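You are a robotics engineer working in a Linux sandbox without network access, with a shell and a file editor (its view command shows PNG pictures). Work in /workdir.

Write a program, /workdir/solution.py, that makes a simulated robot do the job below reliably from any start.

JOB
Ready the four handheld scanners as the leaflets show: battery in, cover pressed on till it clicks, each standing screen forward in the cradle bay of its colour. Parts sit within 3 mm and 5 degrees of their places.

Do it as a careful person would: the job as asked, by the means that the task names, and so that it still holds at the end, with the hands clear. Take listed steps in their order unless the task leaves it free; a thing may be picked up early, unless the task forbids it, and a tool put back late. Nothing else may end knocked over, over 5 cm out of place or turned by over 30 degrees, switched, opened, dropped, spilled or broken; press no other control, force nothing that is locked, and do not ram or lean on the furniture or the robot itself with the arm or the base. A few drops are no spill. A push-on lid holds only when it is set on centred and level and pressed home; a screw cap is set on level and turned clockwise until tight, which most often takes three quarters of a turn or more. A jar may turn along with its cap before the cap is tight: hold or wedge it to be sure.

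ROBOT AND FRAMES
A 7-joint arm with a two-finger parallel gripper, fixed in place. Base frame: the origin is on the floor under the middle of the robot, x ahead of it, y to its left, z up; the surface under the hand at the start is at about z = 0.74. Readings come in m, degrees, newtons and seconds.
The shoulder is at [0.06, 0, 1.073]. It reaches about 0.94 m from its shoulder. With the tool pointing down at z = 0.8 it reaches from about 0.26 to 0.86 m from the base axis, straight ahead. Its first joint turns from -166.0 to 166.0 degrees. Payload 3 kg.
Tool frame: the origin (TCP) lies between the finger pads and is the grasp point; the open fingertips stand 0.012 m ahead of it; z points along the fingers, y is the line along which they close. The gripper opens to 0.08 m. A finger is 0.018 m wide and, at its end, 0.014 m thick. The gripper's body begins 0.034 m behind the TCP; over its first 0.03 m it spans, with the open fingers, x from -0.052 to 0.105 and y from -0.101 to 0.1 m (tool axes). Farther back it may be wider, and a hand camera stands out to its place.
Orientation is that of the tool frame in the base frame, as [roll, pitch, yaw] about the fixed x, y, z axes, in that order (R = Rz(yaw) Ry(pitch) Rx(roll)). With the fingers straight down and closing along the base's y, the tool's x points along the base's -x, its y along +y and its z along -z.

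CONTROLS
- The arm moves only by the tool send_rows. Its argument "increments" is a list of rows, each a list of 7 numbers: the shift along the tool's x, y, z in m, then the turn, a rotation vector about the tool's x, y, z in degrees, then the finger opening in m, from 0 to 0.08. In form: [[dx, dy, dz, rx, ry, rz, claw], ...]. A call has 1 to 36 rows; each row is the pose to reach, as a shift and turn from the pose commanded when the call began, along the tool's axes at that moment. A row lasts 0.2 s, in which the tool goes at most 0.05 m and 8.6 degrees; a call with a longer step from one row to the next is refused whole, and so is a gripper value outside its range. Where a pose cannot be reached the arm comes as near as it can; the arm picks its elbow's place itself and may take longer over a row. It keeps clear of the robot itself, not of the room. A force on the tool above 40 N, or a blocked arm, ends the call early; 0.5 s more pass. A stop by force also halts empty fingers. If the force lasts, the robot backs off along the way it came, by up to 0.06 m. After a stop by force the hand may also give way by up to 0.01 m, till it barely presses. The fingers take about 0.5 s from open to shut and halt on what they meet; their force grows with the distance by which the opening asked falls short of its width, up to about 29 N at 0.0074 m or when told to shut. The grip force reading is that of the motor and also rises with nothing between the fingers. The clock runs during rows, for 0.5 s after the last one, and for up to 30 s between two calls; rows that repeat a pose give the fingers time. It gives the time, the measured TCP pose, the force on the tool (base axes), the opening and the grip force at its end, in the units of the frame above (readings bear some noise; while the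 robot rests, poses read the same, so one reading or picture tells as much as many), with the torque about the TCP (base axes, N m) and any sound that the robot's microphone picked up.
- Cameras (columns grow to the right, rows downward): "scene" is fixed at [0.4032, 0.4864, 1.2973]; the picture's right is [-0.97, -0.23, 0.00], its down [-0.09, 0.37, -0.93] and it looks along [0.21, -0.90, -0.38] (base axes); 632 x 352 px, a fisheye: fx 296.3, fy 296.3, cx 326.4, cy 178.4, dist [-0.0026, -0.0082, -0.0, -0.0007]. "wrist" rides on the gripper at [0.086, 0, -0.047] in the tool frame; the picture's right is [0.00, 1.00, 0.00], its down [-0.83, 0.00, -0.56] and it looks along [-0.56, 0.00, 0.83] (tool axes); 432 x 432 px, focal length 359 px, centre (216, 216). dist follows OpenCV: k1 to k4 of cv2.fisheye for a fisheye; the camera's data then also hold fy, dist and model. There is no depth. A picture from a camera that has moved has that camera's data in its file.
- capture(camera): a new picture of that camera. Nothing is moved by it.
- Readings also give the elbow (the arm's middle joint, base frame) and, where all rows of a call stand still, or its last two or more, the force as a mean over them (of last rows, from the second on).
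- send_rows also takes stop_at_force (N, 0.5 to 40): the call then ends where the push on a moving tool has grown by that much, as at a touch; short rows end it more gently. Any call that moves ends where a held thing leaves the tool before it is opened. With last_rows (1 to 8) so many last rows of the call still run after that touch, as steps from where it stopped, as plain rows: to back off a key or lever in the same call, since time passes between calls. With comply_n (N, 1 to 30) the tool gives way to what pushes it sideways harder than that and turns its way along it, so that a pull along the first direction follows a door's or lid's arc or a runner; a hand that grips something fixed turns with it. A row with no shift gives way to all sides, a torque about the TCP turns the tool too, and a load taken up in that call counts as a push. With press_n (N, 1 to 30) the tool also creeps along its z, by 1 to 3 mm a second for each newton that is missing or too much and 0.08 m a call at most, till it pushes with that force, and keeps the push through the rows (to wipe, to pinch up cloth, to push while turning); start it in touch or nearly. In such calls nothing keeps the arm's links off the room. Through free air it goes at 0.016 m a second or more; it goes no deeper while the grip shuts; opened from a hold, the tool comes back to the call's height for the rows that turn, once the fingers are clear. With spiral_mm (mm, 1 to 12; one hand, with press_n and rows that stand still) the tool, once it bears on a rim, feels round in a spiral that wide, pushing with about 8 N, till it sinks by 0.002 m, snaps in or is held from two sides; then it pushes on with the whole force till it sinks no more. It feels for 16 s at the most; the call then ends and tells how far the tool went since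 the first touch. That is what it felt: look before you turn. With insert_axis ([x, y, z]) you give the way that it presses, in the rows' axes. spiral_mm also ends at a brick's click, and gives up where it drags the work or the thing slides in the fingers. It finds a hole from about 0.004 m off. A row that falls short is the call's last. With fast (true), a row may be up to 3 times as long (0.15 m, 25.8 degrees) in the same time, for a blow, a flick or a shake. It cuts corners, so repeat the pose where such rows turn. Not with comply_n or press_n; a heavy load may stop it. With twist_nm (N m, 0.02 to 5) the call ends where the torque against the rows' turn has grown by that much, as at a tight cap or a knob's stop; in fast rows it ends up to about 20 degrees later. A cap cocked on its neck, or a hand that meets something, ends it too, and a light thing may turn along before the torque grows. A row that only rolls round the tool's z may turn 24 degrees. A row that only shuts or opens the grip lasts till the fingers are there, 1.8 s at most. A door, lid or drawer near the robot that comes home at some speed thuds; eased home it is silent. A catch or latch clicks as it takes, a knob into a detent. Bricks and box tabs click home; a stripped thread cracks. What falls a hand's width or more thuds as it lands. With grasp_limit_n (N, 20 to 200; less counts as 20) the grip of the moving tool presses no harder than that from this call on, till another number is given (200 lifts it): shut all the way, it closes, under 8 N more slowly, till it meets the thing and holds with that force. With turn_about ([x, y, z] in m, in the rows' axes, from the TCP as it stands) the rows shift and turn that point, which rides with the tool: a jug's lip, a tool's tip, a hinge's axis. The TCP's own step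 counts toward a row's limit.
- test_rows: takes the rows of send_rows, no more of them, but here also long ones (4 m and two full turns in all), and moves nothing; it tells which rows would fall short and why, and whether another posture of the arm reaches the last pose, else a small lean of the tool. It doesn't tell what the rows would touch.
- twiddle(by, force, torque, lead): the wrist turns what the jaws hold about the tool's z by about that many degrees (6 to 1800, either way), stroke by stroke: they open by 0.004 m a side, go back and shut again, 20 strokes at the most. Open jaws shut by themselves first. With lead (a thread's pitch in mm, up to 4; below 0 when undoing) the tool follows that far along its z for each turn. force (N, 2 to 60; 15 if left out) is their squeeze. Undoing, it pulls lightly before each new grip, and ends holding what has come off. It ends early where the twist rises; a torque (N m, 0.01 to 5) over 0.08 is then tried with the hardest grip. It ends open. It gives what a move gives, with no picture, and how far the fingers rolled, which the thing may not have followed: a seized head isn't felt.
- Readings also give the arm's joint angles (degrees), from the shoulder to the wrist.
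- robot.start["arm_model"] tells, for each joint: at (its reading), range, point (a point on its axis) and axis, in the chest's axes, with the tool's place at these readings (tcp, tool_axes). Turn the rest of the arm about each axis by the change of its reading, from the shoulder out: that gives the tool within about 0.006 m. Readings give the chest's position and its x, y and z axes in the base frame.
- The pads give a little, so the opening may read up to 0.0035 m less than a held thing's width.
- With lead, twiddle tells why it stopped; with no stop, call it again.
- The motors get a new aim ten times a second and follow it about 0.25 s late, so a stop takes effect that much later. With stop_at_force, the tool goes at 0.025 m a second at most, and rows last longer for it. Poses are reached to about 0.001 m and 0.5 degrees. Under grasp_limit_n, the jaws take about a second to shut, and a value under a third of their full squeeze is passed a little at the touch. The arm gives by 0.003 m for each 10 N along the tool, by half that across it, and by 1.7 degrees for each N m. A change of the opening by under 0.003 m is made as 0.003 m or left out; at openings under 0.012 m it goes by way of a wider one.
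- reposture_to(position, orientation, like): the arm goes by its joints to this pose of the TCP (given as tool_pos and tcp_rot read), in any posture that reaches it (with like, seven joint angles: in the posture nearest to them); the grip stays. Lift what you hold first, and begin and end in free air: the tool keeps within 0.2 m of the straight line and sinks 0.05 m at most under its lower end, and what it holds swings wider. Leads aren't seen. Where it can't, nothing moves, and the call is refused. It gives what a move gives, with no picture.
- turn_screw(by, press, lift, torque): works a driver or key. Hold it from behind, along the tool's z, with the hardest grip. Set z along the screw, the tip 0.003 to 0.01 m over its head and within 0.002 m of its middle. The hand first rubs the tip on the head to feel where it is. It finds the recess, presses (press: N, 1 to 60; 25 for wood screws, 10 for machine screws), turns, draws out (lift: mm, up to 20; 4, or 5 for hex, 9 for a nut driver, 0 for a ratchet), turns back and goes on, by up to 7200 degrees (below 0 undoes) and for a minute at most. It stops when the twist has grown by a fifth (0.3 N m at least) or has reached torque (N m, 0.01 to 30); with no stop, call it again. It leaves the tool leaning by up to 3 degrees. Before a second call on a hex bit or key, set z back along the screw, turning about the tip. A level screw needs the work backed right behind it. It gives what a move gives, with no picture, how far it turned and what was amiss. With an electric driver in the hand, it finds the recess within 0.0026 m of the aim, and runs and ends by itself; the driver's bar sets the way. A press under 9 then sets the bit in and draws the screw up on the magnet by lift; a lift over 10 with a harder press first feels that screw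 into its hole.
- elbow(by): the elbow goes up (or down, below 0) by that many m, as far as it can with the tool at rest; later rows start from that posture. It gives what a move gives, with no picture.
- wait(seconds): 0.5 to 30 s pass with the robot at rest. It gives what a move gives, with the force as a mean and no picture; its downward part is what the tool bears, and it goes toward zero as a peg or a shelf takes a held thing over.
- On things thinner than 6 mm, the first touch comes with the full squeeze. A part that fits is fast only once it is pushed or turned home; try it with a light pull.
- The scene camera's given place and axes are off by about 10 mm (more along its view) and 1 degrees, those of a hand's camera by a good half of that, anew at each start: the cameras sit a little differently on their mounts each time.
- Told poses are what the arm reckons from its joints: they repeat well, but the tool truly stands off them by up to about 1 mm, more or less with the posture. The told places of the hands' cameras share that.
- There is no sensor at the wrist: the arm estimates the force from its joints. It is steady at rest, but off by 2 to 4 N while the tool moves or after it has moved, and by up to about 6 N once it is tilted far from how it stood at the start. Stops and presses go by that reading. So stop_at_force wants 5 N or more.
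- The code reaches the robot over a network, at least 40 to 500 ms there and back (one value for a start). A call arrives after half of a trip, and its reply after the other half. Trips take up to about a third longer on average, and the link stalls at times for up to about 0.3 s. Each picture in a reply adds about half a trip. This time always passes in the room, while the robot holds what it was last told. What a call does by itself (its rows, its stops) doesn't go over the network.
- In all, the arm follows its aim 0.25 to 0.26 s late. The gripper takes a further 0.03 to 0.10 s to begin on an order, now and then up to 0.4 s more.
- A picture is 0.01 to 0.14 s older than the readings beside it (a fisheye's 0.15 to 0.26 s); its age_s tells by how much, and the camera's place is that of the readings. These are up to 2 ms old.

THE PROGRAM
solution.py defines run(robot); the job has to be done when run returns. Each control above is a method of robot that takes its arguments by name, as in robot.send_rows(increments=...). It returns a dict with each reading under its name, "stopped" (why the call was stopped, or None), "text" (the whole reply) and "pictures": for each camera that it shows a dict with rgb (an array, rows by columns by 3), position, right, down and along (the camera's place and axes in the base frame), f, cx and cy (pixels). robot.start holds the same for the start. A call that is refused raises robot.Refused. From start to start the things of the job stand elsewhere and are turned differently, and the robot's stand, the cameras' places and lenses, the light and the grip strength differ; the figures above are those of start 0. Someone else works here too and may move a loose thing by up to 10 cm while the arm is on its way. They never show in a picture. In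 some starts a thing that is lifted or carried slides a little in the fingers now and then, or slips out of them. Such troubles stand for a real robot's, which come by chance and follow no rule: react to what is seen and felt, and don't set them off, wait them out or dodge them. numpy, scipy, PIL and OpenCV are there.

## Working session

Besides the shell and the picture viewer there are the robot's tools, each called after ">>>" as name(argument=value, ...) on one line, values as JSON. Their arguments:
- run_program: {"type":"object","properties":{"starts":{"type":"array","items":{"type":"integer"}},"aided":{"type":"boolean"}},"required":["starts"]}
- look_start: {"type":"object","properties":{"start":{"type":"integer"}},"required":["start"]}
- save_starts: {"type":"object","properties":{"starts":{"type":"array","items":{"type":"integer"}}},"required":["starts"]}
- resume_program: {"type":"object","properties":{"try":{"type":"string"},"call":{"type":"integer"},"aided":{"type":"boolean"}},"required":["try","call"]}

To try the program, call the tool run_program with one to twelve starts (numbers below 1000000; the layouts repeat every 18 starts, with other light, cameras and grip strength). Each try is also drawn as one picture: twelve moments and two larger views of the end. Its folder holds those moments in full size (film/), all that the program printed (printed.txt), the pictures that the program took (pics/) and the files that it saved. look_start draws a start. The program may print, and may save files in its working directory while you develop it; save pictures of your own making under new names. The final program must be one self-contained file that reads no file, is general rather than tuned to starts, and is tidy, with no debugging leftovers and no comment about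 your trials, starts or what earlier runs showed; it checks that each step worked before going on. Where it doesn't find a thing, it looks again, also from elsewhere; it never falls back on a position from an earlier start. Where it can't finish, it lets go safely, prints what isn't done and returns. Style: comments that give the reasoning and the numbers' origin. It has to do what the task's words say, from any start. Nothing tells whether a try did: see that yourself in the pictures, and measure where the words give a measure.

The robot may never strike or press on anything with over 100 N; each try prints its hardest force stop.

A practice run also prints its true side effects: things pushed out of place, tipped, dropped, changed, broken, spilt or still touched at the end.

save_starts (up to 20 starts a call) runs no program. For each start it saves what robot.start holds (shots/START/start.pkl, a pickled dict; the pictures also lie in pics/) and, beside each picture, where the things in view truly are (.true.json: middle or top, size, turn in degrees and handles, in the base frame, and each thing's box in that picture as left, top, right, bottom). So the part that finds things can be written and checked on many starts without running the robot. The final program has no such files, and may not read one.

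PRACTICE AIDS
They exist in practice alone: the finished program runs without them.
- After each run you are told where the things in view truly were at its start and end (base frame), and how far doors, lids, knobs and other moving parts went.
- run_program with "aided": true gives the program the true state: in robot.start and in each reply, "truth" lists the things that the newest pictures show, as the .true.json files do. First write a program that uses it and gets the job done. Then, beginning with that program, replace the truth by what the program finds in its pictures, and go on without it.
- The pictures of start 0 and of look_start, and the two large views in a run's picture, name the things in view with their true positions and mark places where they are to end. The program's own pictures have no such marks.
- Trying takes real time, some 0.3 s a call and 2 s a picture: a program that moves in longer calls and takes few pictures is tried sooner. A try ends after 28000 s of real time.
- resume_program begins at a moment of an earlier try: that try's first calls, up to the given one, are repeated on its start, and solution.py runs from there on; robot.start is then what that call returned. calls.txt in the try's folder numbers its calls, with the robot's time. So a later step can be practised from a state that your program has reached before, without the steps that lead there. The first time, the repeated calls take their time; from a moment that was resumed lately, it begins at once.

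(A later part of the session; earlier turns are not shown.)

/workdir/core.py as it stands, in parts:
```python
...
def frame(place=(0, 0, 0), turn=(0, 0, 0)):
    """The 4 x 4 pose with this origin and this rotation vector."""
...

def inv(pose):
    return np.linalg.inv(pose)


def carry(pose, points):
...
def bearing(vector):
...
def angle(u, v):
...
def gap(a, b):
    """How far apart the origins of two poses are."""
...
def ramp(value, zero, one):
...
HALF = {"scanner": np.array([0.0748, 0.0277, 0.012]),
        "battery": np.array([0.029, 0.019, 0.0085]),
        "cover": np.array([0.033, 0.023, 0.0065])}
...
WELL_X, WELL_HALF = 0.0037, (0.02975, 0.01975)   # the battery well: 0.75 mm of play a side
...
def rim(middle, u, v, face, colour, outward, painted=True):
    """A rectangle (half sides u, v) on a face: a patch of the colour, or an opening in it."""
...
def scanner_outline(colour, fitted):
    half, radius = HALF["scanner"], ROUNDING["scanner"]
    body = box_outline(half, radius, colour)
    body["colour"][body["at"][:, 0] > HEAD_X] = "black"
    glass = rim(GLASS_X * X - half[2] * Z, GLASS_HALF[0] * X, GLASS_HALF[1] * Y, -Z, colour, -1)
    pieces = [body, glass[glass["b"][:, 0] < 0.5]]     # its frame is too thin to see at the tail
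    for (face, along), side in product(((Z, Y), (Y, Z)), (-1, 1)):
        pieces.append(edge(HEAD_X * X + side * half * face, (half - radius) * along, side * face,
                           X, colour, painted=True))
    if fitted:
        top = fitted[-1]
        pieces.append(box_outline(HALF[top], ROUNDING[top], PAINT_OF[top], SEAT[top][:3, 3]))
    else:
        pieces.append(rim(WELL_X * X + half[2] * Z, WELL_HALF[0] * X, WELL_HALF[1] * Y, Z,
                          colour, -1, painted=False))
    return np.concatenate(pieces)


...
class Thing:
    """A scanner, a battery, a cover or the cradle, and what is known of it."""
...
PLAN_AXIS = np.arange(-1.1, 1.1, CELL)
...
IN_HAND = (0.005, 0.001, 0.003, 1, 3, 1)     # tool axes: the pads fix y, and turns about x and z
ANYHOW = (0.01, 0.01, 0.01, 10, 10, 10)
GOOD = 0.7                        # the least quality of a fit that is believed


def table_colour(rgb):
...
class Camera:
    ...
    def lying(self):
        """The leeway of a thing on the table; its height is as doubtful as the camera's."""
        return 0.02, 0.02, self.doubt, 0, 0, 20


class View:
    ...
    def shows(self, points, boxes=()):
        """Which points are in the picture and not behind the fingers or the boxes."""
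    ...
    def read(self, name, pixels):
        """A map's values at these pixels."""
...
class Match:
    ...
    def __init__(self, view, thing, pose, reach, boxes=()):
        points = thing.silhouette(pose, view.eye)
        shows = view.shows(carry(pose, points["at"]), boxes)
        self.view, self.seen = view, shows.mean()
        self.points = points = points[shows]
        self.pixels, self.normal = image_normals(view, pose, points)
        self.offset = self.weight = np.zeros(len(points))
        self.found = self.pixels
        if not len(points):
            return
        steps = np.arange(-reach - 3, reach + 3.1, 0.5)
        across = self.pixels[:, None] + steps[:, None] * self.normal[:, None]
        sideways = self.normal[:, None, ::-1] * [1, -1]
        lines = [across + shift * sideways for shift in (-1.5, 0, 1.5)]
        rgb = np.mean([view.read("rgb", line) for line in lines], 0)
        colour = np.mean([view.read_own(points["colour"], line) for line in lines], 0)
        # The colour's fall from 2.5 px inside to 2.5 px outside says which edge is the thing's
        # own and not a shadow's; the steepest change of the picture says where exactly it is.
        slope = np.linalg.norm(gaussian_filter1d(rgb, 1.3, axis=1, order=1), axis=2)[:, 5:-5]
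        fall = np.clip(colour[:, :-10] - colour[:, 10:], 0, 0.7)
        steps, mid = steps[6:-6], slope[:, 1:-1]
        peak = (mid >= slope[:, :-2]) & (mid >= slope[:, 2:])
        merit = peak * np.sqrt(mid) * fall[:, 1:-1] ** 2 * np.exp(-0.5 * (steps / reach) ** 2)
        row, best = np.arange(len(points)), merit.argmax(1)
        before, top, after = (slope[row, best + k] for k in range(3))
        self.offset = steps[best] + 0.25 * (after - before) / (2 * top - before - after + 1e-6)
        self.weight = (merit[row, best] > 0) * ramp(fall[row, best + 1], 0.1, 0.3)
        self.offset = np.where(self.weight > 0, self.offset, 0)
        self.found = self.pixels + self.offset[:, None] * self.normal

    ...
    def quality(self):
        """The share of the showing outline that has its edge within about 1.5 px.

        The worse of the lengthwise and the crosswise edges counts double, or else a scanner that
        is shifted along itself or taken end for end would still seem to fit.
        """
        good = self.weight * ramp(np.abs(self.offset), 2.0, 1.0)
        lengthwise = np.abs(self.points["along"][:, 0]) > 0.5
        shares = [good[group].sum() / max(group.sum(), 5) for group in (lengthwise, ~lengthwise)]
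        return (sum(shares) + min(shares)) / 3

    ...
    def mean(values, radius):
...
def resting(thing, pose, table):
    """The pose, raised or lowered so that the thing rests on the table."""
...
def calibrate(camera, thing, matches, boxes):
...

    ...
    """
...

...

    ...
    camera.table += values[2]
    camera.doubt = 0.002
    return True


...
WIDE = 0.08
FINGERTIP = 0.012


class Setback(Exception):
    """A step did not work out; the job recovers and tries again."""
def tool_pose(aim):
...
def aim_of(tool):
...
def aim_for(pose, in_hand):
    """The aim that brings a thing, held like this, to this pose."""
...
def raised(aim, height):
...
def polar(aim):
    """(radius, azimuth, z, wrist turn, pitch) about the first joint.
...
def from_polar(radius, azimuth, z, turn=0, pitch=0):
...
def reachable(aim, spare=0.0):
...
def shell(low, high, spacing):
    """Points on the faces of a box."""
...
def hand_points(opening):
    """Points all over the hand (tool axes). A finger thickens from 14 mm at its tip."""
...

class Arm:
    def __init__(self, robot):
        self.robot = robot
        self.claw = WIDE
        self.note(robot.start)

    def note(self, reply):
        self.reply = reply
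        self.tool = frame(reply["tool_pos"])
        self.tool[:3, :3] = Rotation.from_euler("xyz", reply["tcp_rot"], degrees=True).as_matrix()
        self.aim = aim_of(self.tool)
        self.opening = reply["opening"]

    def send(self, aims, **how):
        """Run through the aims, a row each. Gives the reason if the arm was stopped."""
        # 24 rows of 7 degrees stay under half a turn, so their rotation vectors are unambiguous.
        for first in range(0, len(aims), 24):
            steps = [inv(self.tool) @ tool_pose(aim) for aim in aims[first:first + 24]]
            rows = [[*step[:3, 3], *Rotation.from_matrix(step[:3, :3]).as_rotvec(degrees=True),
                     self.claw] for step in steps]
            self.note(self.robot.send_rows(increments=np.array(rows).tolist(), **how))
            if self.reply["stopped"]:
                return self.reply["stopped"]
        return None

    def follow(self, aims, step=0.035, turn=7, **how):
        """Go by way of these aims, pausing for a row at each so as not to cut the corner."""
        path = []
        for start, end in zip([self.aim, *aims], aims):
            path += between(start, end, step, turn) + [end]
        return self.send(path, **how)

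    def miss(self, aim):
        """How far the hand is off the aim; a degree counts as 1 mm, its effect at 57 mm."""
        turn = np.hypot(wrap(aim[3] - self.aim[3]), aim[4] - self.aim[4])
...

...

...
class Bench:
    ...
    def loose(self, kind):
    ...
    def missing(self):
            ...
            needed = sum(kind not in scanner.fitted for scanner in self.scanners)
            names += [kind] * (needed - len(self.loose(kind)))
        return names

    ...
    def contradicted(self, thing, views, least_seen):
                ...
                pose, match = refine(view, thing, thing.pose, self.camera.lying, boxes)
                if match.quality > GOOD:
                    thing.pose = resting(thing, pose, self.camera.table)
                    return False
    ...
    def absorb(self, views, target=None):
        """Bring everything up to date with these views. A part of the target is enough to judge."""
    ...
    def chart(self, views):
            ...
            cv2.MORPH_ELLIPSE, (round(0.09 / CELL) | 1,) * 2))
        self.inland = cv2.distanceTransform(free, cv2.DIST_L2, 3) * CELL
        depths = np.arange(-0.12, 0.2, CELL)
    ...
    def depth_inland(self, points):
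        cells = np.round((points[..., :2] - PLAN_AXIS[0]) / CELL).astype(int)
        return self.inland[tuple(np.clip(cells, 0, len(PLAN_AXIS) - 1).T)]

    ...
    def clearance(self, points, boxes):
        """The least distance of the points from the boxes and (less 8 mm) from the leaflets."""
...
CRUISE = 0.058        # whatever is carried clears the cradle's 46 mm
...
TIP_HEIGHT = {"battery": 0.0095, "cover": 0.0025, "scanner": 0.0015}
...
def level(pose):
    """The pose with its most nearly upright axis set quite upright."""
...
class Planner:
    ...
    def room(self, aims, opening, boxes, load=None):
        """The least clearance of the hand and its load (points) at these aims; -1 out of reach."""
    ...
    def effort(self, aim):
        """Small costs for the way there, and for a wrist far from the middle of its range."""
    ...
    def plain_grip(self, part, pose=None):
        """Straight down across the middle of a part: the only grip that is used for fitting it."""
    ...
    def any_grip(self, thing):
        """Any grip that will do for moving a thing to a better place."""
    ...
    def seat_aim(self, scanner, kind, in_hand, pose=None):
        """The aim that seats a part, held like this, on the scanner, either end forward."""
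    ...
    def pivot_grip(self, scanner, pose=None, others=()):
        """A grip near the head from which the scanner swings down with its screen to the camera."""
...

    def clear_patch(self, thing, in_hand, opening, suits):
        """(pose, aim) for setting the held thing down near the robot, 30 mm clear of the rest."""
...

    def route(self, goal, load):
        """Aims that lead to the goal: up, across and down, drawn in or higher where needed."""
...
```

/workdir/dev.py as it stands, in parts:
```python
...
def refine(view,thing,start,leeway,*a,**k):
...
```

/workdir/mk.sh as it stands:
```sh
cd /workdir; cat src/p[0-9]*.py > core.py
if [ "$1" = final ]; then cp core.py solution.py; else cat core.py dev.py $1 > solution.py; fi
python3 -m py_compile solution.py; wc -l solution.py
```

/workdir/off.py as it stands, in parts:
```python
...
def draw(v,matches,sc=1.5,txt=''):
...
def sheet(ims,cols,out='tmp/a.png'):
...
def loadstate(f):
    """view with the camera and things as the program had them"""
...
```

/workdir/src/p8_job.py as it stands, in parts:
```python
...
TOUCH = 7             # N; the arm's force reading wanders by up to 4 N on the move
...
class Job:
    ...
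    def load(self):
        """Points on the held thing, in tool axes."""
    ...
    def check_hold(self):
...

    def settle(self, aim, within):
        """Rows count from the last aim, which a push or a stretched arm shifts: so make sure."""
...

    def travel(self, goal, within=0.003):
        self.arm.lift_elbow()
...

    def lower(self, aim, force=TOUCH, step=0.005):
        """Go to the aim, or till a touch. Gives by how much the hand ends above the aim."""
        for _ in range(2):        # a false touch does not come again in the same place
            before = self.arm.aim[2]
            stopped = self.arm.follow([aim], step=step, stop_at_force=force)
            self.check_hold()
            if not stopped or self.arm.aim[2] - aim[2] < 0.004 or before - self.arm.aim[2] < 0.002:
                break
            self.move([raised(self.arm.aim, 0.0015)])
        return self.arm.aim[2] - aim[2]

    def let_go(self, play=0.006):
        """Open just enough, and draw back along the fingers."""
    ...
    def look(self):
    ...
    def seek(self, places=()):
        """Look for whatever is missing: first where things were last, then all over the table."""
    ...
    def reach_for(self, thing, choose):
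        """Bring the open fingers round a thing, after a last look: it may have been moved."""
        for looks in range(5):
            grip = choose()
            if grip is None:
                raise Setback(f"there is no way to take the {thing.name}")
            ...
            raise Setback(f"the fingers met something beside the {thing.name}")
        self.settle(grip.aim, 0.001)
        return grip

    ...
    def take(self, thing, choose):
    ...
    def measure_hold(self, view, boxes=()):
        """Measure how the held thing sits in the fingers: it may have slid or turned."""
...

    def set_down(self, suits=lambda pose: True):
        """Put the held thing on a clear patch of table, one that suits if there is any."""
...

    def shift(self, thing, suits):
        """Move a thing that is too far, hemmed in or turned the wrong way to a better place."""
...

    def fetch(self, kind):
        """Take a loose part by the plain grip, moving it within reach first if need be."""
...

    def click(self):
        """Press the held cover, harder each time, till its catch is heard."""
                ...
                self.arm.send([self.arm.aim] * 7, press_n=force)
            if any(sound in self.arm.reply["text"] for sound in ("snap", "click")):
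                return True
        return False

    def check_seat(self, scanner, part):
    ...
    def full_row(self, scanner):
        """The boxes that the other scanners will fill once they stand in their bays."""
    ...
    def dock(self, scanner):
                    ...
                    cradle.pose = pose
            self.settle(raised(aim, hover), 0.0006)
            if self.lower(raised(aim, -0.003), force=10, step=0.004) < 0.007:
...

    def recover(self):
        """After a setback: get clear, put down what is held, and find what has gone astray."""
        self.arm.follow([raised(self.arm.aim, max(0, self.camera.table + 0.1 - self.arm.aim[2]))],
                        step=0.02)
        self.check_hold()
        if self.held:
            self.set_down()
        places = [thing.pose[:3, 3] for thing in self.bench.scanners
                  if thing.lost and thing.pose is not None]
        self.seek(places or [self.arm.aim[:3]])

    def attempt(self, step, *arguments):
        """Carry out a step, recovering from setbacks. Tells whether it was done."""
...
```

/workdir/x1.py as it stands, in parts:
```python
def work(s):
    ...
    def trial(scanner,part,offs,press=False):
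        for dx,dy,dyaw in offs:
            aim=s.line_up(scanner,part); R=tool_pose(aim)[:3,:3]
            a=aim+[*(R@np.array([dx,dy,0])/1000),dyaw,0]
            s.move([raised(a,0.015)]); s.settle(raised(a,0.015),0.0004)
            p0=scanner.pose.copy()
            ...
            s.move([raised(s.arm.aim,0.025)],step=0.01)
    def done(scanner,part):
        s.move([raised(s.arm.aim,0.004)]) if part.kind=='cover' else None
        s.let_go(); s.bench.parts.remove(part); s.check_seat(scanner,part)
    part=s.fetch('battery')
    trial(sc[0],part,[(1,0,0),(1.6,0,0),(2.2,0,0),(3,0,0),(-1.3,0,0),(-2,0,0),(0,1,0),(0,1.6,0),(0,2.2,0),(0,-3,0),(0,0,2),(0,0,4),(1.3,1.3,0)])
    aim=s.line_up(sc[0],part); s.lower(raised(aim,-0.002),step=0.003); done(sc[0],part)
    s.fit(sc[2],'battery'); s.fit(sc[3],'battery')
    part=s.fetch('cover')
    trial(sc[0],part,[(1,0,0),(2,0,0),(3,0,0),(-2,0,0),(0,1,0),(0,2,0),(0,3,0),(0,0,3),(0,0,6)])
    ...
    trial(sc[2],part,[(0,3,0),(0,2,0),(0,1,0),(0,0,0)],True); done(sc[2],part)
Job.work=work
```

View /workdir/tmp/a.png

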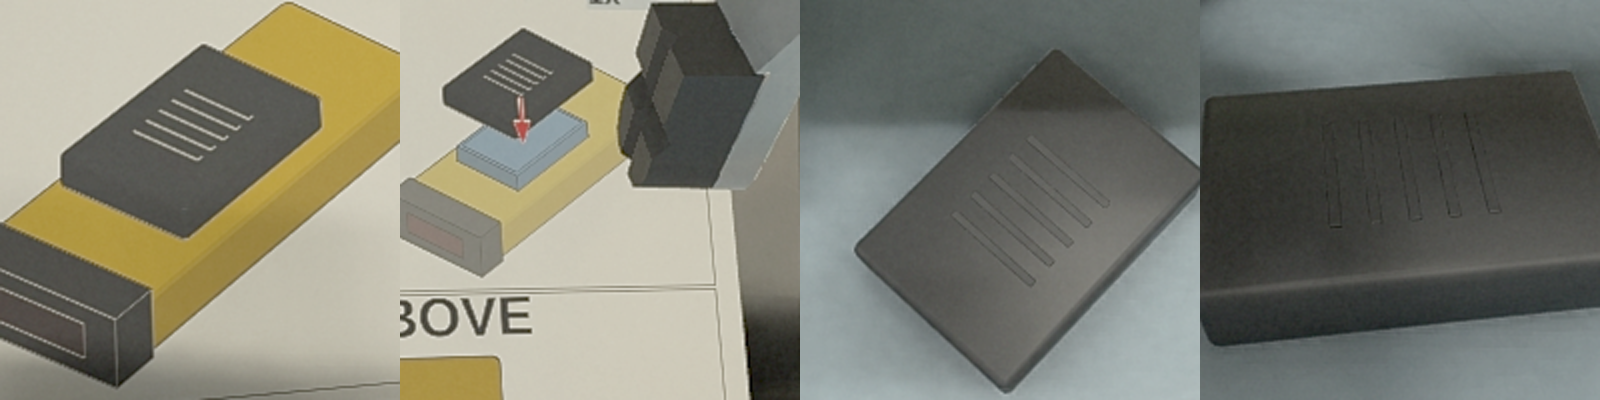

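```bash
cd /workdir; cat > t7.py <<'EOF'
from off import *
calls=pickle.load(open(sys.argv[1]+'/calls.pkl','rb'))
def T(r):
    t=frame(r['tool_pos']); t[:3,:3]=Rotation.from_euler('xyz',r['tcp_rot'],degrees=True).as_matrix(); return t
cmd=None; prev=None
for n,k,r in calls:
    t=T(r)
    if n=='send_rows' and cmd is not None and not r['stopped']:
        row=np.array(k['increments'][-1]); st=frame(row[:3],row[3:6]); cmd=cmd@st; naive=prev@st
        e=t[:3,3]-cmd[:3,3]; e2=t[:3,3]-naive[:3,3]
        rot=lambda a,b: Rotation.from_matrix(a[:3,:3]@b[:3,:3].T).as_rotvec(degrees=True).round(2)
        print(len(k['increments']),'move',((naive[:3,3]-prev[:3,3])*1000).round(1),'vs cmd',(e*1000).round(1),rot(t,cmd),'vs naive',(e2*1000).round(1),rot(t,naive))
    else:
        print(n,r['stopped'], None if cmd is None else ((t[:3,3]-cmd[:3,3])*1000).round(1))
        if n=='send_rows' or cmd is None: cmd=t
    prev=t
EOF
python3 t7.py runs/012_start0 | cut -c1-190 | tail -48; python3 - <<'EOF'
import pickle
c=pickle.load(open('/workdir/runs/012_start0/calls.pkl','rb'))
print([r['text'] for n,k,r in c if r['stopped']][0])
EOF
```

```text
11 move [108.6 -11.   -9.1] vs cmd [-0.9  0.2 -0. ] [-0.14  0.26  0.09] vs naive [-1.1  0.5  0.1] [-0.1   0.09  0.11]
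elbow None [-0.8  0.3  0.1]
13 move [-35.3 -14.5 -13.7] vs cmd [-0.1 -0.4  0.5] [-0.38 -0.07  0.25] vs naive [ 0.7 -0.6  0.2] [-0.24 -0.34  0.16]
10 move [-3.3 28.  64.2] vs cmd [ 0.6 -0.3  0.7] [-0.06  0.22  0.23] vs naive [ 0.9 -0.3  0.4] [ 0.32  0.3  -0.02]
13 move [ 31.3 -23.4 -40. ] vs cmd [ 0.2  0.3 -0. ] [0.14 0.18 0.3 ] vs naive [-0.4  0.6 -0.6] [ 0.2  -0.04  0.06]
24 move [134.8  28.7 184.5] vs cmd [0.5 0.1 0.6] [-0.15  0.14  0.34] vs naive [-0.1 -0.5  1.1] [-0.29 -0.04  0.04]
2 move [ 0.1  0.5 -1.1] vs cmd [0.2 0.6 0.6] [0.03 0.27 0.37] vs naive [-0.2  0.5 -0. ] [0.18 0.13 0.03]
elbow None [0.2 0.7 0.6]
15 move [-203.3  251.1 -223.3] vs cmd [-0.8 -0.4  0.3] [-0.04  0.22  0.16] vs naive [ 1.2  0.1 -1.1] [-0.09  0.05 -0.21]
2 move [-2.3 -0.2  1.1] vs cmd [-0.7 -0.6  0.1] [-0.13  0.27  0.11] vs naive [ 0.1 -0.2 -0.1] [-0.09  0.05 -0.05]
17 move [ -0.1   0.2 -79.9] vs cmd [-0.8  0.2  0.2] [-0.11 -0.09  0.06] vs naive [0.3 1.  0.1] [ 0.02 -0.36 -0.05]
2 move [-0.3 -1.  -0.1] vs cmd [-1.1 -0.3  0.7] [-0.23  0.1   0.01] vs naive [-0.3 -0.5  0.5] [-0.12  0.19 -0.05]
2 move [ 0.  0. -0.] vs cmd [-1.1 -0.4  0.5] [-0.18  0.19  0.01] vs naive [-0.  -0.1 -0.2] [ 0.05  0.09 -0.  ]
4 move [ 0. -0. 58.] vs cmd [-1.  -0.3  0.2] [-0.01  0.08  0.01] vs naive [-0.1 -0.1 -0.3] [ 0.17 -0.1   0.  ]
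12 move [  47.4 -280.1   -2. ] vs cmd [-0.  -0.2  0.2] [ 0.1  -0.01  0.08] vs naive [1.  0.1 0.1] [ 0.1  -0.1   0.08]
3 move [ -1.5  -0.8 -22.6] vs cmd [-0.4 -0.3  0.2] [ 0.1  -0.03  0.04] vs naive [-0.3 -0.1 -0. ] [ 0.   -0.02 -0.04]
2 move [ 0.4  0.3 -0.1] vs cmd [ 0.2 -0.4  0.2] [ 0.1  -0.01 -0.  ] vs naive [ 0.5 -0.1 -0. ] [-0.    0.02 -0.04]
2 move [-0.5  0.1  0. ] vs cmd [ 0.6 -0.4  0.2] [ 0.09  0.02 -0.05] vs naive [ 0.4 -0.1 -0. ] [-0.    0.02 -0.04]
2 move [-0.4  0.1  0. ] vs cmd [-0.2  0.2 -0.1] [ 0.09  0.04 -0.09] vs naive [-0.8  0.6 -0.3] [-0.    0.02 -0.04]
2 move [-0.2 -0.7 -1.7] vs cmd [ 0.3 -0.   0.1] [ 0.09  0.06 -0.14] vs naive [ 0.4 -0.2  0.2] [-0.    0.02 -0.04]
2 move [-0.4  0.2 -0.2] vs cmd [-0.2 -0.8  0.2] [ 0.09  0.09 -0.18] vs naive [-0.5 -0.7  0.2] [-0.    0.02 -0.04]
2 move [ 0.5  0.7 -0.2] vs cmd [-0.1 -0.2  0.2] [0.09 0.11 0.28] vs naive [ 0.1  0.6 -0. ] [-0.    0.02  0.46]
2 move [-0.1 -0.6  0. ] vs cmd [ 0.1  0.4 -0.1] [0.09 0.13 0.23] vs naive [ 0.1  0.6 -0.3] [-0.    0.02 -0.04]
send_rows stopped in row 7: the force on the tool changed by as much as was asked; the commanded pose now lies on the row's line, as far along as the tool got [  0.2  -0.7 -15.3]
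4 move [ 0.  0. 25.] vs cmd [ 0.5  0.1 -0.2] [-0.   0.1 -0. ] vs naive [ 0.5  0.1 -0.2] [-0.   0.1 -0. ]
elbow None [ 0.5 -0.  -0.3]
6 move [ 0.3  0.6 15.8] vs cmd [-0.1  0.2  0.2] [-0.    0.12 -0.04] vs naive [-0.7  0.2  0.5] [-0.    0.02 -0.04]
3 move [  0.4  -0.2 -23.4] vs cmd [ 0.1  0.4 -0.3] [-0.    0.09 -0.01] vs naive [ 0.3  0.2 -0.5] [ 0.   -0.03  0.04]
2 move [-0.4 -0.3  0.2] vs cmd [ 0.6  0.8 -0.3] [-0.    0.12 -0.15] vs naive [0.5 0.4 0. ] [-0.    0.03 -0.14]
2 move [-0.5 -0.4 -0. ] vs cmd [ 0.2 -0.3  0.2] [-0.01  0.16 -0.3 ] vs naive [-0.4 -1.1  0.5] [-0.    0.03 -0.14]
2 move [ 0.4  1.1 -0.5] vs cmd [0.4 0.2 0.1] [-0.01  0.19  0.06] vs naive [ 0.1  0.5 -0.1] [-0.    0.03  0.36]
2 move [-1.7 -0.6 -1.9] vs cmd [ 0.3  0.  -0.2] [-0.01  0.22 -0.09] vs naive [-0.1 -0.1 -0.3] [-0.    0.03 -0.14]
7 move [  0.1   0.1 -16.7] vs cmd [ 0.3 -0.   1.7] [ 0.09  0.16 -0.23] vs naive [ 0.1 -0.   1.9] [ 0.1  -0.06 -0.15]
4 move [-0.  0. 25.] vs cmd [ 0.5 -0.1 -0.4] [ 0.09  0.26 -0.23] vs naive [ 0.1  0.  -2.1] [-0.   0.1  0. ]
elbow None [ 0.5 -0.1 -0.5]
6 move [ 1.4  0.1 17.3] vs cmd [-0.2  0.4  0.1] [ 0.09  0.29 -0.38] vs naive [-0.8  0.5  0.6] [-0.    0.03 -0.14]
3 move [ -0.5  -0.6 -23.3] vs cmd [ 0.2 -0.2  0.1] [ 0.09  0.24 -0.41] vs naive [ 0.5 -0.6  0. ] [ 0.   -0.05 -0.03]
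2 move [-0.6  0.7 -0.1] vs cmd [0.2 0.1 0.2] [0.09 0.22 0.  ] vs naive [0.1 0.2 0. ] [ 0.   -0.03  0.41]
2 move [-0.1 -0.2 -0. ] vs cmd [ 0.4  0.3 -0.1] [ 0.09  0.19 -0.09] vs naive [ 0.2  0.2 -0.3] [ 0.   -0.03 -0.09]
2 move [-2.4 -0.3 -1.7] vs cmd [ 0.3  0.1 -0. ] [ 0.09  0.16 -0.18] vs naive [-0.1 -0.2  0.1] [ 0.   -0.03 -0.09]
send_rows stopped in row 5: the force on the tool changed by as much as was asked; the commanded pose now lies on the row's line, as far along as the tool got [ 0.5 -0.3 -8.1]
2 move [0.  0.  1.5] vs cmd [-0.7 -0.   0. ] [ 0.  -0.1 -0. ] vs naive [-0.7 -0.   0. ] [ 0.  -0.1 -0. ]
send_rows stopped in row 3: the force on the tool changed by as much as was asked; the commanded pose now lies on the row's line, as far along as the tool got [-0.5 -0.2 -2.8]
2 move [-0.   0.   1.5] vs cmd [0.7 1.2 0.1] [ 0.  -0.1 -0. ] vs naive [0.7 1.2 0.1] [ 0.  -0.1 -0. ]
4 move [-0. -0. 25.] vs cmd [1.  1.  0.3] [ 0.  -0.1 -0. ] vs naive [ 0.3 -0.2  0.2] [ 0.  0. -0.]
elbow None [1.  0.8 0.1]
6 move [1.6 0.1 7.7] vs cmd [0.2 0.6 0.4] [ 0.01 -0.13 -0.09] vs naive [-0.7 -0.2  0.3] [ 0.   -0.03 -0.09]
3 move [  0.1   0.1 -23.3] vs cmd [ 0.2  0.7 -0.1] [ 0.   -0.09  0.19] vs naive [-0.   0.1 -0.5] [-0.    0.04  0.28]
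time: 100.5
tool_pos: [0.5169, 0.062, 0.7787]
tcp_rot: [-180.0, -0.3, -177.7]
wrist_force: [-0.7, 1.5, 0.5]
moment: [-0.13, -0.06, 0.0]
opening: 0.0372
finger_force: 28.7
joint angles: [24.8, 22.8, -13.7, 142.4, 19.0, 16.6, -8.4]
elbow: [0.2461, 0.065, 1.333]
joints allow a turn about the tool's z of: [160.0, -260.0]
chest position: [-0.0, 0.0002, 1.0728]
chest axes: [[1.0, 0.0, 0.0], [0.0, 1.0, 0.0], [0.0, 0.0, 1.0]]
stopped in row 7: the force on the tool changed by as much as was asked; the commanded pose now lies on the row's line, as far along as the tool got
```

```bash
cd /workdir; cat > ed.py <<'EOF'
def sub(f,a,b):
    f='/workdir/'+f; s=open(f).read(); assert s.count(a)==1,(f,a,s.count(a)); open(f,'w').write(s.replace(a,b))
def between(f,a,z,b):
    """replace from the start of a up to the start of z"""
    f='/workdir/'+f; s=open(f).read(); assert s.count(a)==1,(f,a,s.count(a)); i=s.index(a); j=s.index(z,i+1) if z else len(s)
    open(f,'w').write(s[:i]+b+s[j:])
P1,P2,P3,P4,P5,P6,P7,P8=['src/'+n+'.py' for n in 'p1_head p2_things p3_see p4_find p5_arm p6_bench p7_plan p8_job'.split()]
EOF
python3 - <<'EOF'
from ed import *
between(P5,'class Arm:','    def follow','''class Arm:
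    def __init__(self, robot):
        self.robot = robot
        self.claw = WIDE
        self.note(robot.start)
        self.commanded = self.tool        # rows count from here, and no reading tells it

    def note(self, reply):
        self.reply = reply
        self.tool = frame(reply["tool_pos"])
        self.tool[:3, :3] = Rotation.from_euler("xyz", reply["tcp_rot"], degrees=True).as_matrix()
        self.aim = aim_of(self.tool)
        self.opening = reply["opening"]

    def send(self, aims, **how):
        """Run through the aims, a row each. Gives the reason if the arm was stopped."""
        # 24 rows of 7 degrees stay under half a turn, so their rotation vectors are unambiguous.
        for first in range(0, len(aims), 24):
            poses = [tool_pose(aim) for aim in aims[first:first + 24]]
            rows = [[*twist_of(inv(self.commanded) @ pose), self.claw] for pose in poses]
            self.note(self.robot.send_rows(increments=np.array(rows).tolist(), **how))
            error = twist_of(inv(poses[-1]) @ self.tool)
            if self.reply["stopped"] or "press_n" in how:
                error[2] += GIVE * how.get("press_n", 0)
            elif how:
                error *= 0        # a touch too light to stop the arm may hold it back
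            elif np.abs(error / [0.001, 0.001, 0.001, 0.5, 0.5, 0.5]).max() < 1.5:
                error *= 0.3      # within the arm's own scatter: only a lasting error adds up
            self.commanded = poses[-1] @ frame(error[:3], error[3:])
            if self.reply["stopped"]:
                return self.reply["stopped"]
        return None

''')
sub(P5,'FINGERTIP = 0.012\n','FINGERTIP = 0.012\nGIVE = 0.0003         # m for each N along the tool\n')
sub(P1,'''def inv(pose):''','''def twist_of(pose):
    return np.r_[pose[:3, 3], Rotation.from_matrix(pose[:3, :3]).as_rotvec(degrees=True)]


def inv(pose):''')
sub(P3,'''        self.view, self.seen = view, shows.mean()
''','''        self.view, self.seen = view, shows.mean()
        # The outlines are true to 0.5 mm, which from close by is more than a pixel.
        self.slack = np.clip(0.0005 * view.focal / np.linalg.norm(pose[:3, 3] - view.eye), 1, 2)
        reach = max(reach, round(5 * self.slack) / 2)
''')
sub(P3,'''ramp(np.abs(self.offset), 2.0, 1.0)''','''ramp(np.abs(self.offset) / self.slack, 2, 1)''')
sub(P3,'''that has its edge within about 1.5 px.''','''that has its edge where it should be.''')
sub(P3,'''self.doubt, 0, 0, 20''','''self.doubt, 0, 0, 20''')
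sub(P3,'''GOOD = 0.7                        # the least quality of a fit that is believed
''','''GOOD = 0.7                        # the least quality of a fit that is believed
FAIR = 0.5                        # the same, for a fit that only bears out what was expected
''')
sub(P4,'camera.doubt = 0.002','camera.doubt = 0.001')
sub(P6,'''                if match.quality > GOOD:
                    thing.pose''','''                if match.quality > (FAIR if gap(pose, thing.pose) < 0.003 else GOOD):
                    thing.pose''')
sub(P6,'''        return self.inland[tuple(np.clip(cells, 0, len(PLAN_AXIS) - 1).T)]''','''        return self.inland[tuple(np.clip(cells, 0, len(PLAN_AXIS) - 1).T)]''')
sub(P6,'''        self.inland = cv2.distanceTransform(''','''        free[[0, -1]] = free[:, [0, -1]] = 0
        self.inland = cv2.distanceTransform(''')
# patches
between(P7,'    def clear_patch','    def route','''    def resting_aim(self, pose, in_hand):
        """The aim that brings the held thing down to this pose, or the fingertips to the table."""
        aim = aim_for(pose, in_hand)
        tips = carry(tool_pose(aim), hand_points(WIDE))[:, 2].min()
        return raised(aim, max(self.bench.camera.table + 0.001 - tips, 0))

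    def clear_patch(self, thing, in_hand, opening, suits):
        """The aim for setting the held thing down near the robot, well clear of the rest."""
        boxes = self.bench.boxes()
        flat = resting(thing, level(self.arm.tool @ in_hand), self.bench.camera.table)
        flat[:2, 3] = 0
        facing = bearing(flat[:3, 1]) - 90
        start = self.resting_aim(flat, in_hand)
        options = []
        for radius, azimuth, turn in product(np.arange(0.38, 0.65, 0.04), range(-90, 135, 4),
                                             range(0, 360, 45)):
            x, y = from_polar(radius, azimuth, 0)[:2]
            if self.bench.depth_inland(np.array([x, y])) > thing.half[0] + 0.04:
                move = frame((x, y, 0), (azimuth + turn - facing) * Z)
                aim = np.r_[carry(move, start[:3]), start[3] + azimuth + turn - facing, start[4]]
                options.append((self.effort(aim) + 2 * abs(radius - 0.52), move @ flat, aim))
        options.sort(key=lambda option: option[0])
        outside = shell(-thing.half, thing.half, 0.015) * [1, 1, 0.5]
        for wanted, margin in ((suits, 0.03), (suits, 0.012), (None, 0.02), (None, 0.006)):
            for _, pose, aim in options:
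                if (reachable(aim) and self.bench.clearance(carry(pose, outside), boxes) > margin
                        and self.room([aim, raised(aim, CRUISE)], opening, boxes) > 0.004
                        and (wanted is None or wanted(pose))):
                    return aim
        return None

''')
between(P8,'    def settle','    def travel','''    def settle(self, aim, within=0.0009):
        """Go on to the aim if the hand is off it by more than the arm's own scatter."""
        for _ in range(2):
            if self.arm.miss(aim) > within:
                self.move([aim])
        if self.arm.miss(aim) > max(within, 0.004):
            raise Setback("the arm does not get to its aim")

''')
between(P8,'    def lower','    def let_go','''    def lower(self, aim, force=TOUCH, step=0.005):
        """Go to the aim, or till a touch. Gives by how much the hand ends above the aim."""
        for again in (False, True):       # a false touch does not come again in the same place
            if again:
                self.move([raised(self.arm.aim, 0.002)])
            stopped = self.arm.follow([aim], step=step, stop_at_force=force)
            self.check_hold()
            if not stopped or self.arm.aim[2] - aim[2] < 0.006:
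                break
        return self.arm.aim[2] - aim[2]

''')
sub(P8,'''        self.settle(grip.aim, 0.001)
''','''        self.settle(grip.aim, 0.0015)
''')
between(P8,'    def set_down','    def shift','''    def set_down(self, suits=None):
        """Put the held thing on a clear patch of table, one that suits if there is any."""
        thing, above = self.held, None
        for _ in range(4):
            aim = self.plan.clear_patch(thing, self.in_hand, self.grip.width + 0.012, suits)
            if aim is None:
                raise Setback(f"there is no room to set the {thing.name} down")
            looked, above = above is not None, raised(aim, CRUISE)
            if looked and self.arm.miss(above) < 0.015:
                break
            self.travel(above)
            view = self.look()
            self.measure_hold(view)
            self.bench.absorb([view])
        self.travel(above)
        self.lower(raised(aim, -0.002))
        self.let_go()
        thing.pose = resting(thing, level(thing.pose), self.camera.table)

''')
between(P8,'    def fetch','    def click','''    def holds_squarely(self, kind):
        """Whether the hand has such a part, in a hold that lets it be seated."""
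        if self.held is None or self.held.kind != kind or self.grip.width != 2 * HALF[kind][1]:
            return False
        x, _, z = carry(inv(self.in_hand), FINGERTIP * Z)
        tips = z + HALF[kind][2] - TIP_HEIGHT[kind]      # how much higher than they should be
        return angle(self.in_hand[:3, 2], -Z) < 6 and abs(x) < 0.01 and -0.0015 < tips < 0.004

    def fetch(self, kind):
        """Take a loose part by the plain grip, moving it within reach first if need be."""
        plan = self.plan
        parts = sorted(self.bench.loose(kind), key=lambda part: polar(aim_of(part.pose))[0])
        part = next((part for part in parts if plan.plain_grip(part)), None)
        if part is None:
            part = next((part for part in parts if plan.any_grip(part)), None)
            if part is None:
                raise Setback(f"no {kind} can be reached")
            self.shift(part, lambda pose: plan.plain_grip(part, pose))
        self.take(part, lambda: plan.plain_grip(part))

    def measure_scanner(self, view, scanner, boxes):
        """Measure a scanner from close by. Its height is left free, as the arm's own is 1 mm off."""
        pose, match = refine(view, scanner, scanner.pose, self.camera.lying,
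                             self.bench.boxes([scanner]) + boxes)
        if match.quality < (FAIR if gap(pose, scanner.pose) < 0.003 else GOOD):
            scanner.lost = True
            raise Setback(f"the {scanner.name} is no longer where it was")
        scanner.pose = pose

    def line_up(self, scanner, part):
        """Hover over the seat, and steer by pictures that show both the part and the scanner."""
        heights = [0.04, 0.017]                  # the lower leaves 8 mm under the part
        for looks in range(5):
            aim = self.plan.seat_aim(scanner, part.kind, self.in_hand)
            if aim is None:
                raise Setback(f"the {scanner.name} cannot be reached")
            if looks >= 2 and self.arm.miss(raised(aim, heights[1])) < 0.002:
                break
            hover = raised(aim, heights[min(looks, 1)])
            if looks:
                self.move([hover], step=0.02)
            else:
                self.travel(hover)
            view = self.look()
            if not self.measure_hold(view):
                self.in_hand = frame(0.005 * Z) @ self.in_hand
                raise Setback(f"the {part.name} cannot be made out in the fingers")
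            if not self.holds_squarely(part.kind):
                raise Setback(f"the {part.name} has slid in the fingers")
            self.measure_scanner(view, scanner, view.held)
        self.settle(raised(aim, heights[1]))
        return aim

    def fit(self, scanner, kind):
        """Put a battery into a scanner, or click a cover onto it, and see that it sits."""
        plan = self.plan
        nominal = inv(tool_pose([0, 0, 0.01, 0, 0]))
        if plan.seat_aim(scanner, kind, nominal) is None:
            self.shift(scanner, lambda pose: plan.pivot_grip(scanner, pose, self.full_row(scanner)))
        if not self.holds_squarely(kind):
            self.fetch(kind)
        part = self.held
        for _ in range(3):
            aim = self.line_up(scanner, part)
            # A part that has caught on the rim stays 8 mm up; a cover rests 1.5 mm up till pressed.
            high = self.lower(raised(aim, -0.002), step=0.003) - 0.002
            if high < 0.0045 and (kind == "battery" or self.click()):
                break
            self.move([raised(self.arm.aim, 0.02)], step=0.01)
        else:
            self.set_down()
            raise Setback(f"the {kind} does not go onto the {scanner.name}")
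        self.let_go()
        self.bench.parts.remove(part)
        self.check_seat(scanner, part)

''')
sub(P8,'''            if any(sound in self.arm.reply["text"] for sound in ("snap", "click")):
                return True
''','''            if any(sound in self.arm.reply["text"] for sound in ("snap", "click")):
                self.arm.send([self.arm.aim])    # ease off, or the fingers would sink on opening
                return True
''')
sub(P8,'''        for looks in range(5):
            grip = choose()
''','''        if self.held:
            self.set_down()
        for looks in range(5):
            grip = choose()
''')
sub(P8,'self.settle(raised(aim, hover), 0.0006)','self.settle(raised(aim, hover))')
between(P8,'    def recover','    def attempt','''    def recover(self):
        """After a setback: get clear, and find what has gone astray."""
        self.arm.follow([raised(self.arm.aim, max(0, self.camera.table + 0.1 - self.arm.aim[2]))],
                        step=0.02)
        self.check_hold()
        places = [thing.pose[:3, 3] for thing in self.bench.scanners
                  if thing.lost and thing.pose is not None]
        self.seek(places or [self.arm.aim[:3]])

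''')
sub(P6,'''            names += [kind] * (needed - len(self.loose(kind)))''','''            at_hand = sum(part.kind == kind and not part.lost for part in self.parts)
            names += [kind] * (needed - at_hand)''')
sub('x1.py',"""    trial(sc[0],part,[(1,0,0),(1.6,0,0),(2.2,0,0),(3,0,0),(-1.3,0,0),(-2,0,0),(0,1,0),(0,1.6,0),(0,2.2,0),(0,-3,0),(0,0,2),(0,0,4),(1.3,1.3,0)])""","""    trial(sc[0],part,[(-1.5,0,0),(0,1.3,0),(0,1.8,0),(0,-2.4,0),(0,0,2),(0,0,4),(1.3,1.3,0)])""")
s=open('x1.py').read().replace("part=s.fetch('battery')","s.fetch('battery'); part=s.held").replace("part=s.fetch('cover')","s.fetch('cover'); part=s.held").replace("; s.settle(raised(a,0.015),0.0004)","").replace("        s.move([raised(s.arm.aim,0.004)]) if part.kind=='cover' else None\n","")
s=s.replace("aim=s.line_up(scanner,part); R=","""s.holds_squarely(part.kind) or s.fetch(part.kind); part=s.held
            aim=s.line_up(scanner,part); R=""").replace("    def done(scanner,part):\n","    def done(scanner,part):\n        part=s.held\n").replace("Job.work=work","Job.work=work; _hs=Job.holds_squarely\nJob.holds_squarely=lambda s,k: s.held is not None")
open('x1.py','w').write(s)
EOF
sh mk.sh x1.py
```

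```text
1635 solution.py
```

>>> run_program(starts=[0], aided=true)

```text
start 0: the program ran to its end; ended at 259 s after 183 calls; force stops 0; side effects: hh cover0 is still touched; picture: runs/013_start0/film.png
truly, at the start (base frame, m): yellow handheld scanner middle [0.513, 0.062, 0.752], turned -88.0 degrees; blue battery middle [0.507, 0.487, 0.748], turned -6.0 degrees; red handheld scanner middle [0.691, 0.319, 0.752], turned 150.0 degrees; blue battery middle [0.664, 0.45, 0.748], turned 92.0 degrees; green handheld scanner middle [0.628, -0.019, 0.752], turned 87.0 degrees; blue battery middle [0.47, 0.343, 0.748], turned 150.0 degrees; white handheld scanner middle [0.586, 0.15, 0.752], turned 84.0 degrees; blue battery middle [0.574, 0.396, 0.748], turned 175.0 degrees; black battery cover middle [0.429, -0.211, 0.746], turned 28.0 degrees; black battery cover middle [0.609, -0.221, 0.746], turned -104.0 degrees; black battery cover middle [0.557, -0.125, 0.746], turned -132.0 degrees; black battery cover middle [0.767, -0.279, 0.746], turned -38.0 degrees
truly, at the end (base frame, m): yellow handheld scanner middle [0.504, 0.062, 0.752], turned -91.0 degrees; blue battery middle [0.582, 0.152, 0.764], turned -94.0 degrees; red handheld scanner middle [0.691, 0.319, 0.752], turned 150.0 degrees; blue battery middle [0.664, 0.45, 0.748], turned 92.0 degrees; green handheld scanner middle [0.629, -0.019, 0.752], turned 87.0 degrees; blue battery middle [0.508, 0.063, 0.764], turned 89.0 degrees; white handheld scanner middle [0.586, 0.152, 0.752], turned 85.0 degrees; blue battery middle [0.625, -0.018, 0.764], turned 87.0 degrees; black battery cover middle [0.512, 0.063, 0.81], turned 89.0 degrees; black battery cover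 middle [0.767, -0.279, 0.746], turned -38.0 degrees
Stopped: the yellow scanner is no longer where it was.
Not done: the yellow scanner (no cover, not in its bay).
Not done: the red scanner (no battery, no cover, not in its bay).
Not done: the green scanner (no cover, not in its bay).
Not done: the white scanner (no cover, not in its bay).
```

```bash
cd /workdir; grep -E 'TRIAL|SETB|check_seat' runs/013_start0/log.txt | cut -c1-170; tail -5 runs/013_start0/log.txt | cut -c1-200
```

```text
TRIAL battery (-1.5, 0, 0) high 7.7 at [-2.5, 0.5] F [-1.7, 0.4, -0.2] M [-0.07, -0.17, -0.03]
TRIAL battery (0, 1.3, 0) high -0.7 at [-0.3, 1.2] F [-0.9, 1.4, 0.2] M [-0.15, -0.04, 0.02]
TRIAL battery (0, 1.8, 0) high -0.3 at [0.1, 2.2] F [-0.7, 2.6, 1.0] M [-0.2, -0.11, 0.01]
TRIAL battery (0, -2.4, 0) high 7.4 at [-0.1, -2.5] F [-1.1, 1.6, -0.3] M [-0.26, -0.13, 0.02]
TRIAL battery (0, 0, 2) high -0.2 at [-0.6, 0.4] F [-0.8, 1.1, 1.6] M [-0.09, -0.18, 0.04]
TRIAL battery (0, 0, 4) high -0.6 at [0.4, -0.3] F [-1.0, 0.5, 1.1] M [0.06, -0.17, -0.04]
TRIAL battery (1.3, 1.3, 0) high -0.3 at [0.8, 1.4] F [-1.9, 1.7, 0.4] M [-0.21, -0.28, 0.04]
    fit check_seat battery q 0.89 seen 0.80 d ([0.0, -0.2, 0.1], [-0.2, -0.2, -0.3]) ('T', 'blue batt', [0.5, 0.5, 1.9], 89.0, 0)
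    fit check_seat battery q 0.97 seen 0.80 d ([-0.1, -0.4, -0.4], [-0.0, 1.1, -0.2]) ('T', 'blue batt', [1.2, -0.0, 1.7], 87.0, 0)
    fit check_seat battery q 0.97 seen 0.80 d ([0.2, -0.3, -0.5], [0.2, 0.3, 0.5]) ('T', 'blue batt', [0.6, 0.6, 1.8], -94.0, 0)
TRIAL cover (1, 0, 0) high 1.0 at [0.4, -0.2] F [-2.9, 1.5, 5.3] M [-0.14, -0.15, -0.03]
TRIAL cover (2, 0, 0) high 1.4 at [1.5, 0.3] F [-1.6, 2.8, 2.1] M [-0.3, -0.01, 0.02]
TRIAL cover (3, 0, 0) high 1.3 at [3.5, -0.6] F [-1.1, 0.8, 1.1] M [0.02, -0.07, 0.01]
!! SETBACK the yellow scanner is no longer where it was
    fit measure_hold cover q 0.74 seen 0.75 d ([0.6, 0.4, 0.1], [-0.2, -1.0, 0.6]) ('T', 'black bat', [-0.5, -0.3, 1.5], 89.0, 1)
  -> measure_hold (True, ([-0.1, 0.0, 7.5], [179.8, 0.9, -0.6]), ([-0.1, -0.0, 0.5], [-0.2, -0.9, 0.6]))
    fit measure_scanner yellow scanner q 0.45 seen 0.33 d ([-3.2, -0.5, 0.0], [0.0, 0.0, -0.0]) ('T', 'yellow ha', [0.6, 0.5, 1.2], -91.0, 0)
!! SETBACK the yellow scanner is no longer where it was
END cpu 13
```

```bash
cd /workdir; grep -E 'LOOK|measure_scanner' runs/013_start0/log.txt | tail -16 | cut -c1-120; cat > t6.py <<'EOF'
from off import *
ims=[]
fs=sorted(glob.glob('runs/013_start0/v*.pkl'))
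for f in fs[-3:]:
    v,b=loadstate(f); t=Thing(v.heldname)
    p,m=refine(v,t,v.tool@v.in_hand,IN_HAND,(),v.tool[:3,:3]); v.held=t.boxes(p,.002)
    s=b.scanners[0]
    p2,m2=refine(v,s,s.pose,v.camera.lying,b.boxes([s])+v.held)
    v.rgb=255*(v.rgb/255)**.6
    ims.append(draw(v,[m,m2],1.4,'q%.2f %.2f'%(m.quality,m2.quality)))
sheet(ims,3)
EOF
python3 t6.py
```

```text
    fit measure_scanner white scanner q 0.92 seen 0.93 d ([-0.3, -1.1, 0.4], [0.0, 0.0, 1.3]) ('T', 'white han', [0.5, -
  LOOK v043 c154
  LOOK v044 c161
    fit measure_scanner yellow scanner q 0.90 seen 0.46 d ([0.0, 0.2, -0.1], [0.0, 0.0, -0.1]) ('T', 'yellow ha', [0.8, 
  LOOK v045 c163
    fit measure_scanner yellow scanner q 0.85 seen 0.33 d ([-0.2, -0.2, -0.1], [0.0, 0.0, 0.1]) ('T', 'yellow ha', [0.6,
  LOOK v046 c169
    fit measure_scanner yellow scanner q 0.93 seen 0.46 d ([-1.8, -0.4, 0.3], [0.0, 0.0, -0.1]) ('T', 'yellow ha', [0.8,
  LOOK v047 c171
    fit measure_scanner yellow scanner q 0.74 seen 0.33 d ([-0.1, -0.1, -0.3], [0.0, 0.0, -0.0]) ('T', 'yellow ha', [0.7
  LOOK v048 c176
    fit measure_scanner yellow scanner q 0.91 seen 0.44 d ([-1.7, 0.6, 0.3], [0.0, 0.0, 0.2]) ('T', 'yellow ha', [1.0, 0
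  LOOK v049 c178
    fit measure_scanner yellow scanner q 0.70 seen 0.33 d ([-0.1, -0.2, -0.2], [0.0, 0.0, -0.1]) ('T', 'yellow ha', [0.8
  LOOK v050 c183
    fit measure_scanner yellow scanner q 0.45 seen 0.33 d ([-3.2, -0.5, 0.0], [0.0, 0.0, -0.0]) ('T', 'yellow ha', [0.6,
```

View /workdir/tmp/a.png

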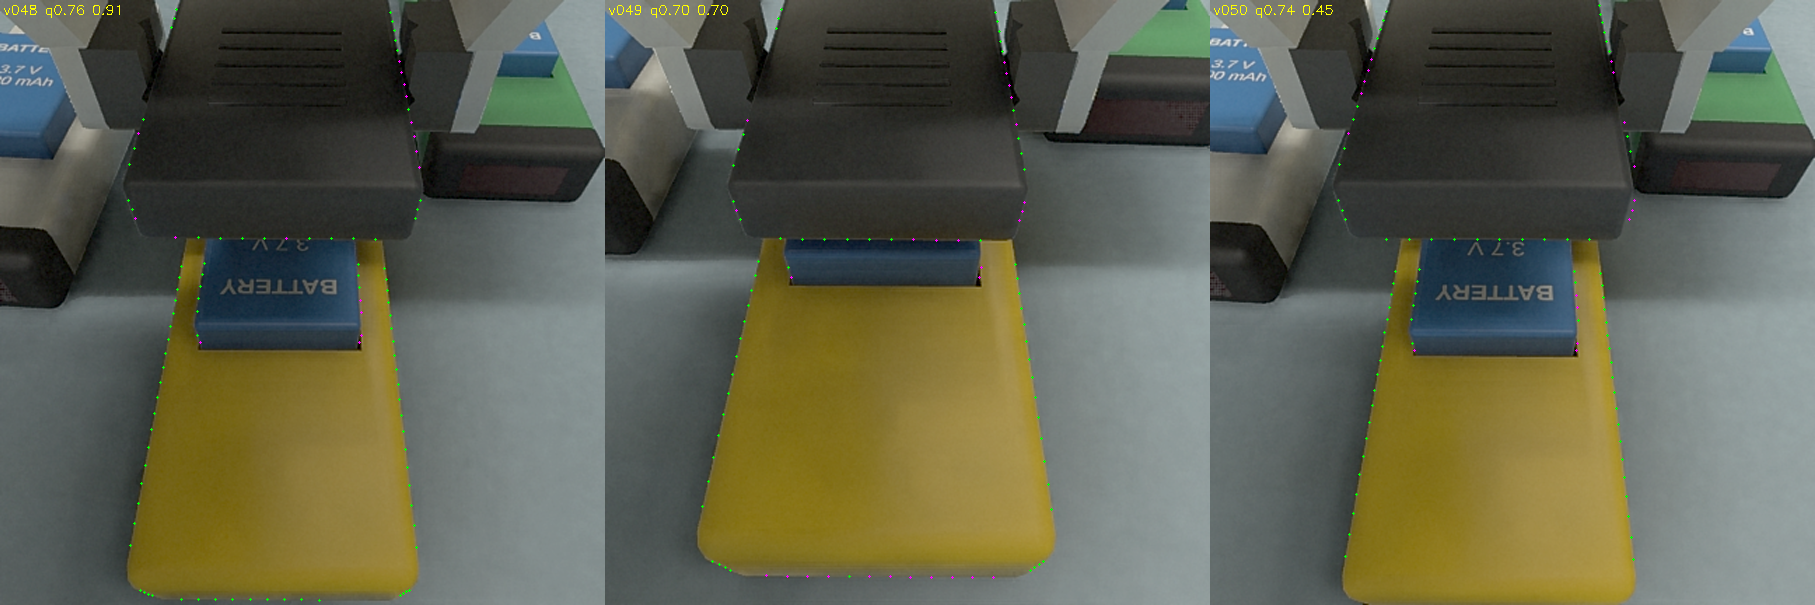

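```bash
cd /workdir; python3 - <<'EOF'
from ed import *
sub(P2,'''    else:
        pieces.append(rim(WELL_X''','''    if "cover" not in fitted:
        pieces.append(rim(WELL_X''')
EOF
python3 - <<'EOF'
from off import *
for f in sorted(glob.glob('runs/013_start0/v*.pkl'))[-7:]:
    v,b=loadstate(f); t=Thing(v.heldname)
    p,m=refine(v,t,v.tool@v.in_hand,IN_HAND,(),v.tool[:3,:3]); v.held=t.boxes(p,.002)
    s=b.scanners[0]
    p2,m2=refine(v,s,s.pose,v.camera.lying,b.boxes([s])+v.held); print(v.name,round(m.quality,2),round(m2.quality,2))
EOF
sh mk.sh
```

```text
v044 0.8 0.96
v045 0.57 0.9
v046 0.74 0.95
v047 0.57 0.82
v048 0.76 0.9
v049 0.7 0.85
v050 0.74 0.85
1604 solution.py
```

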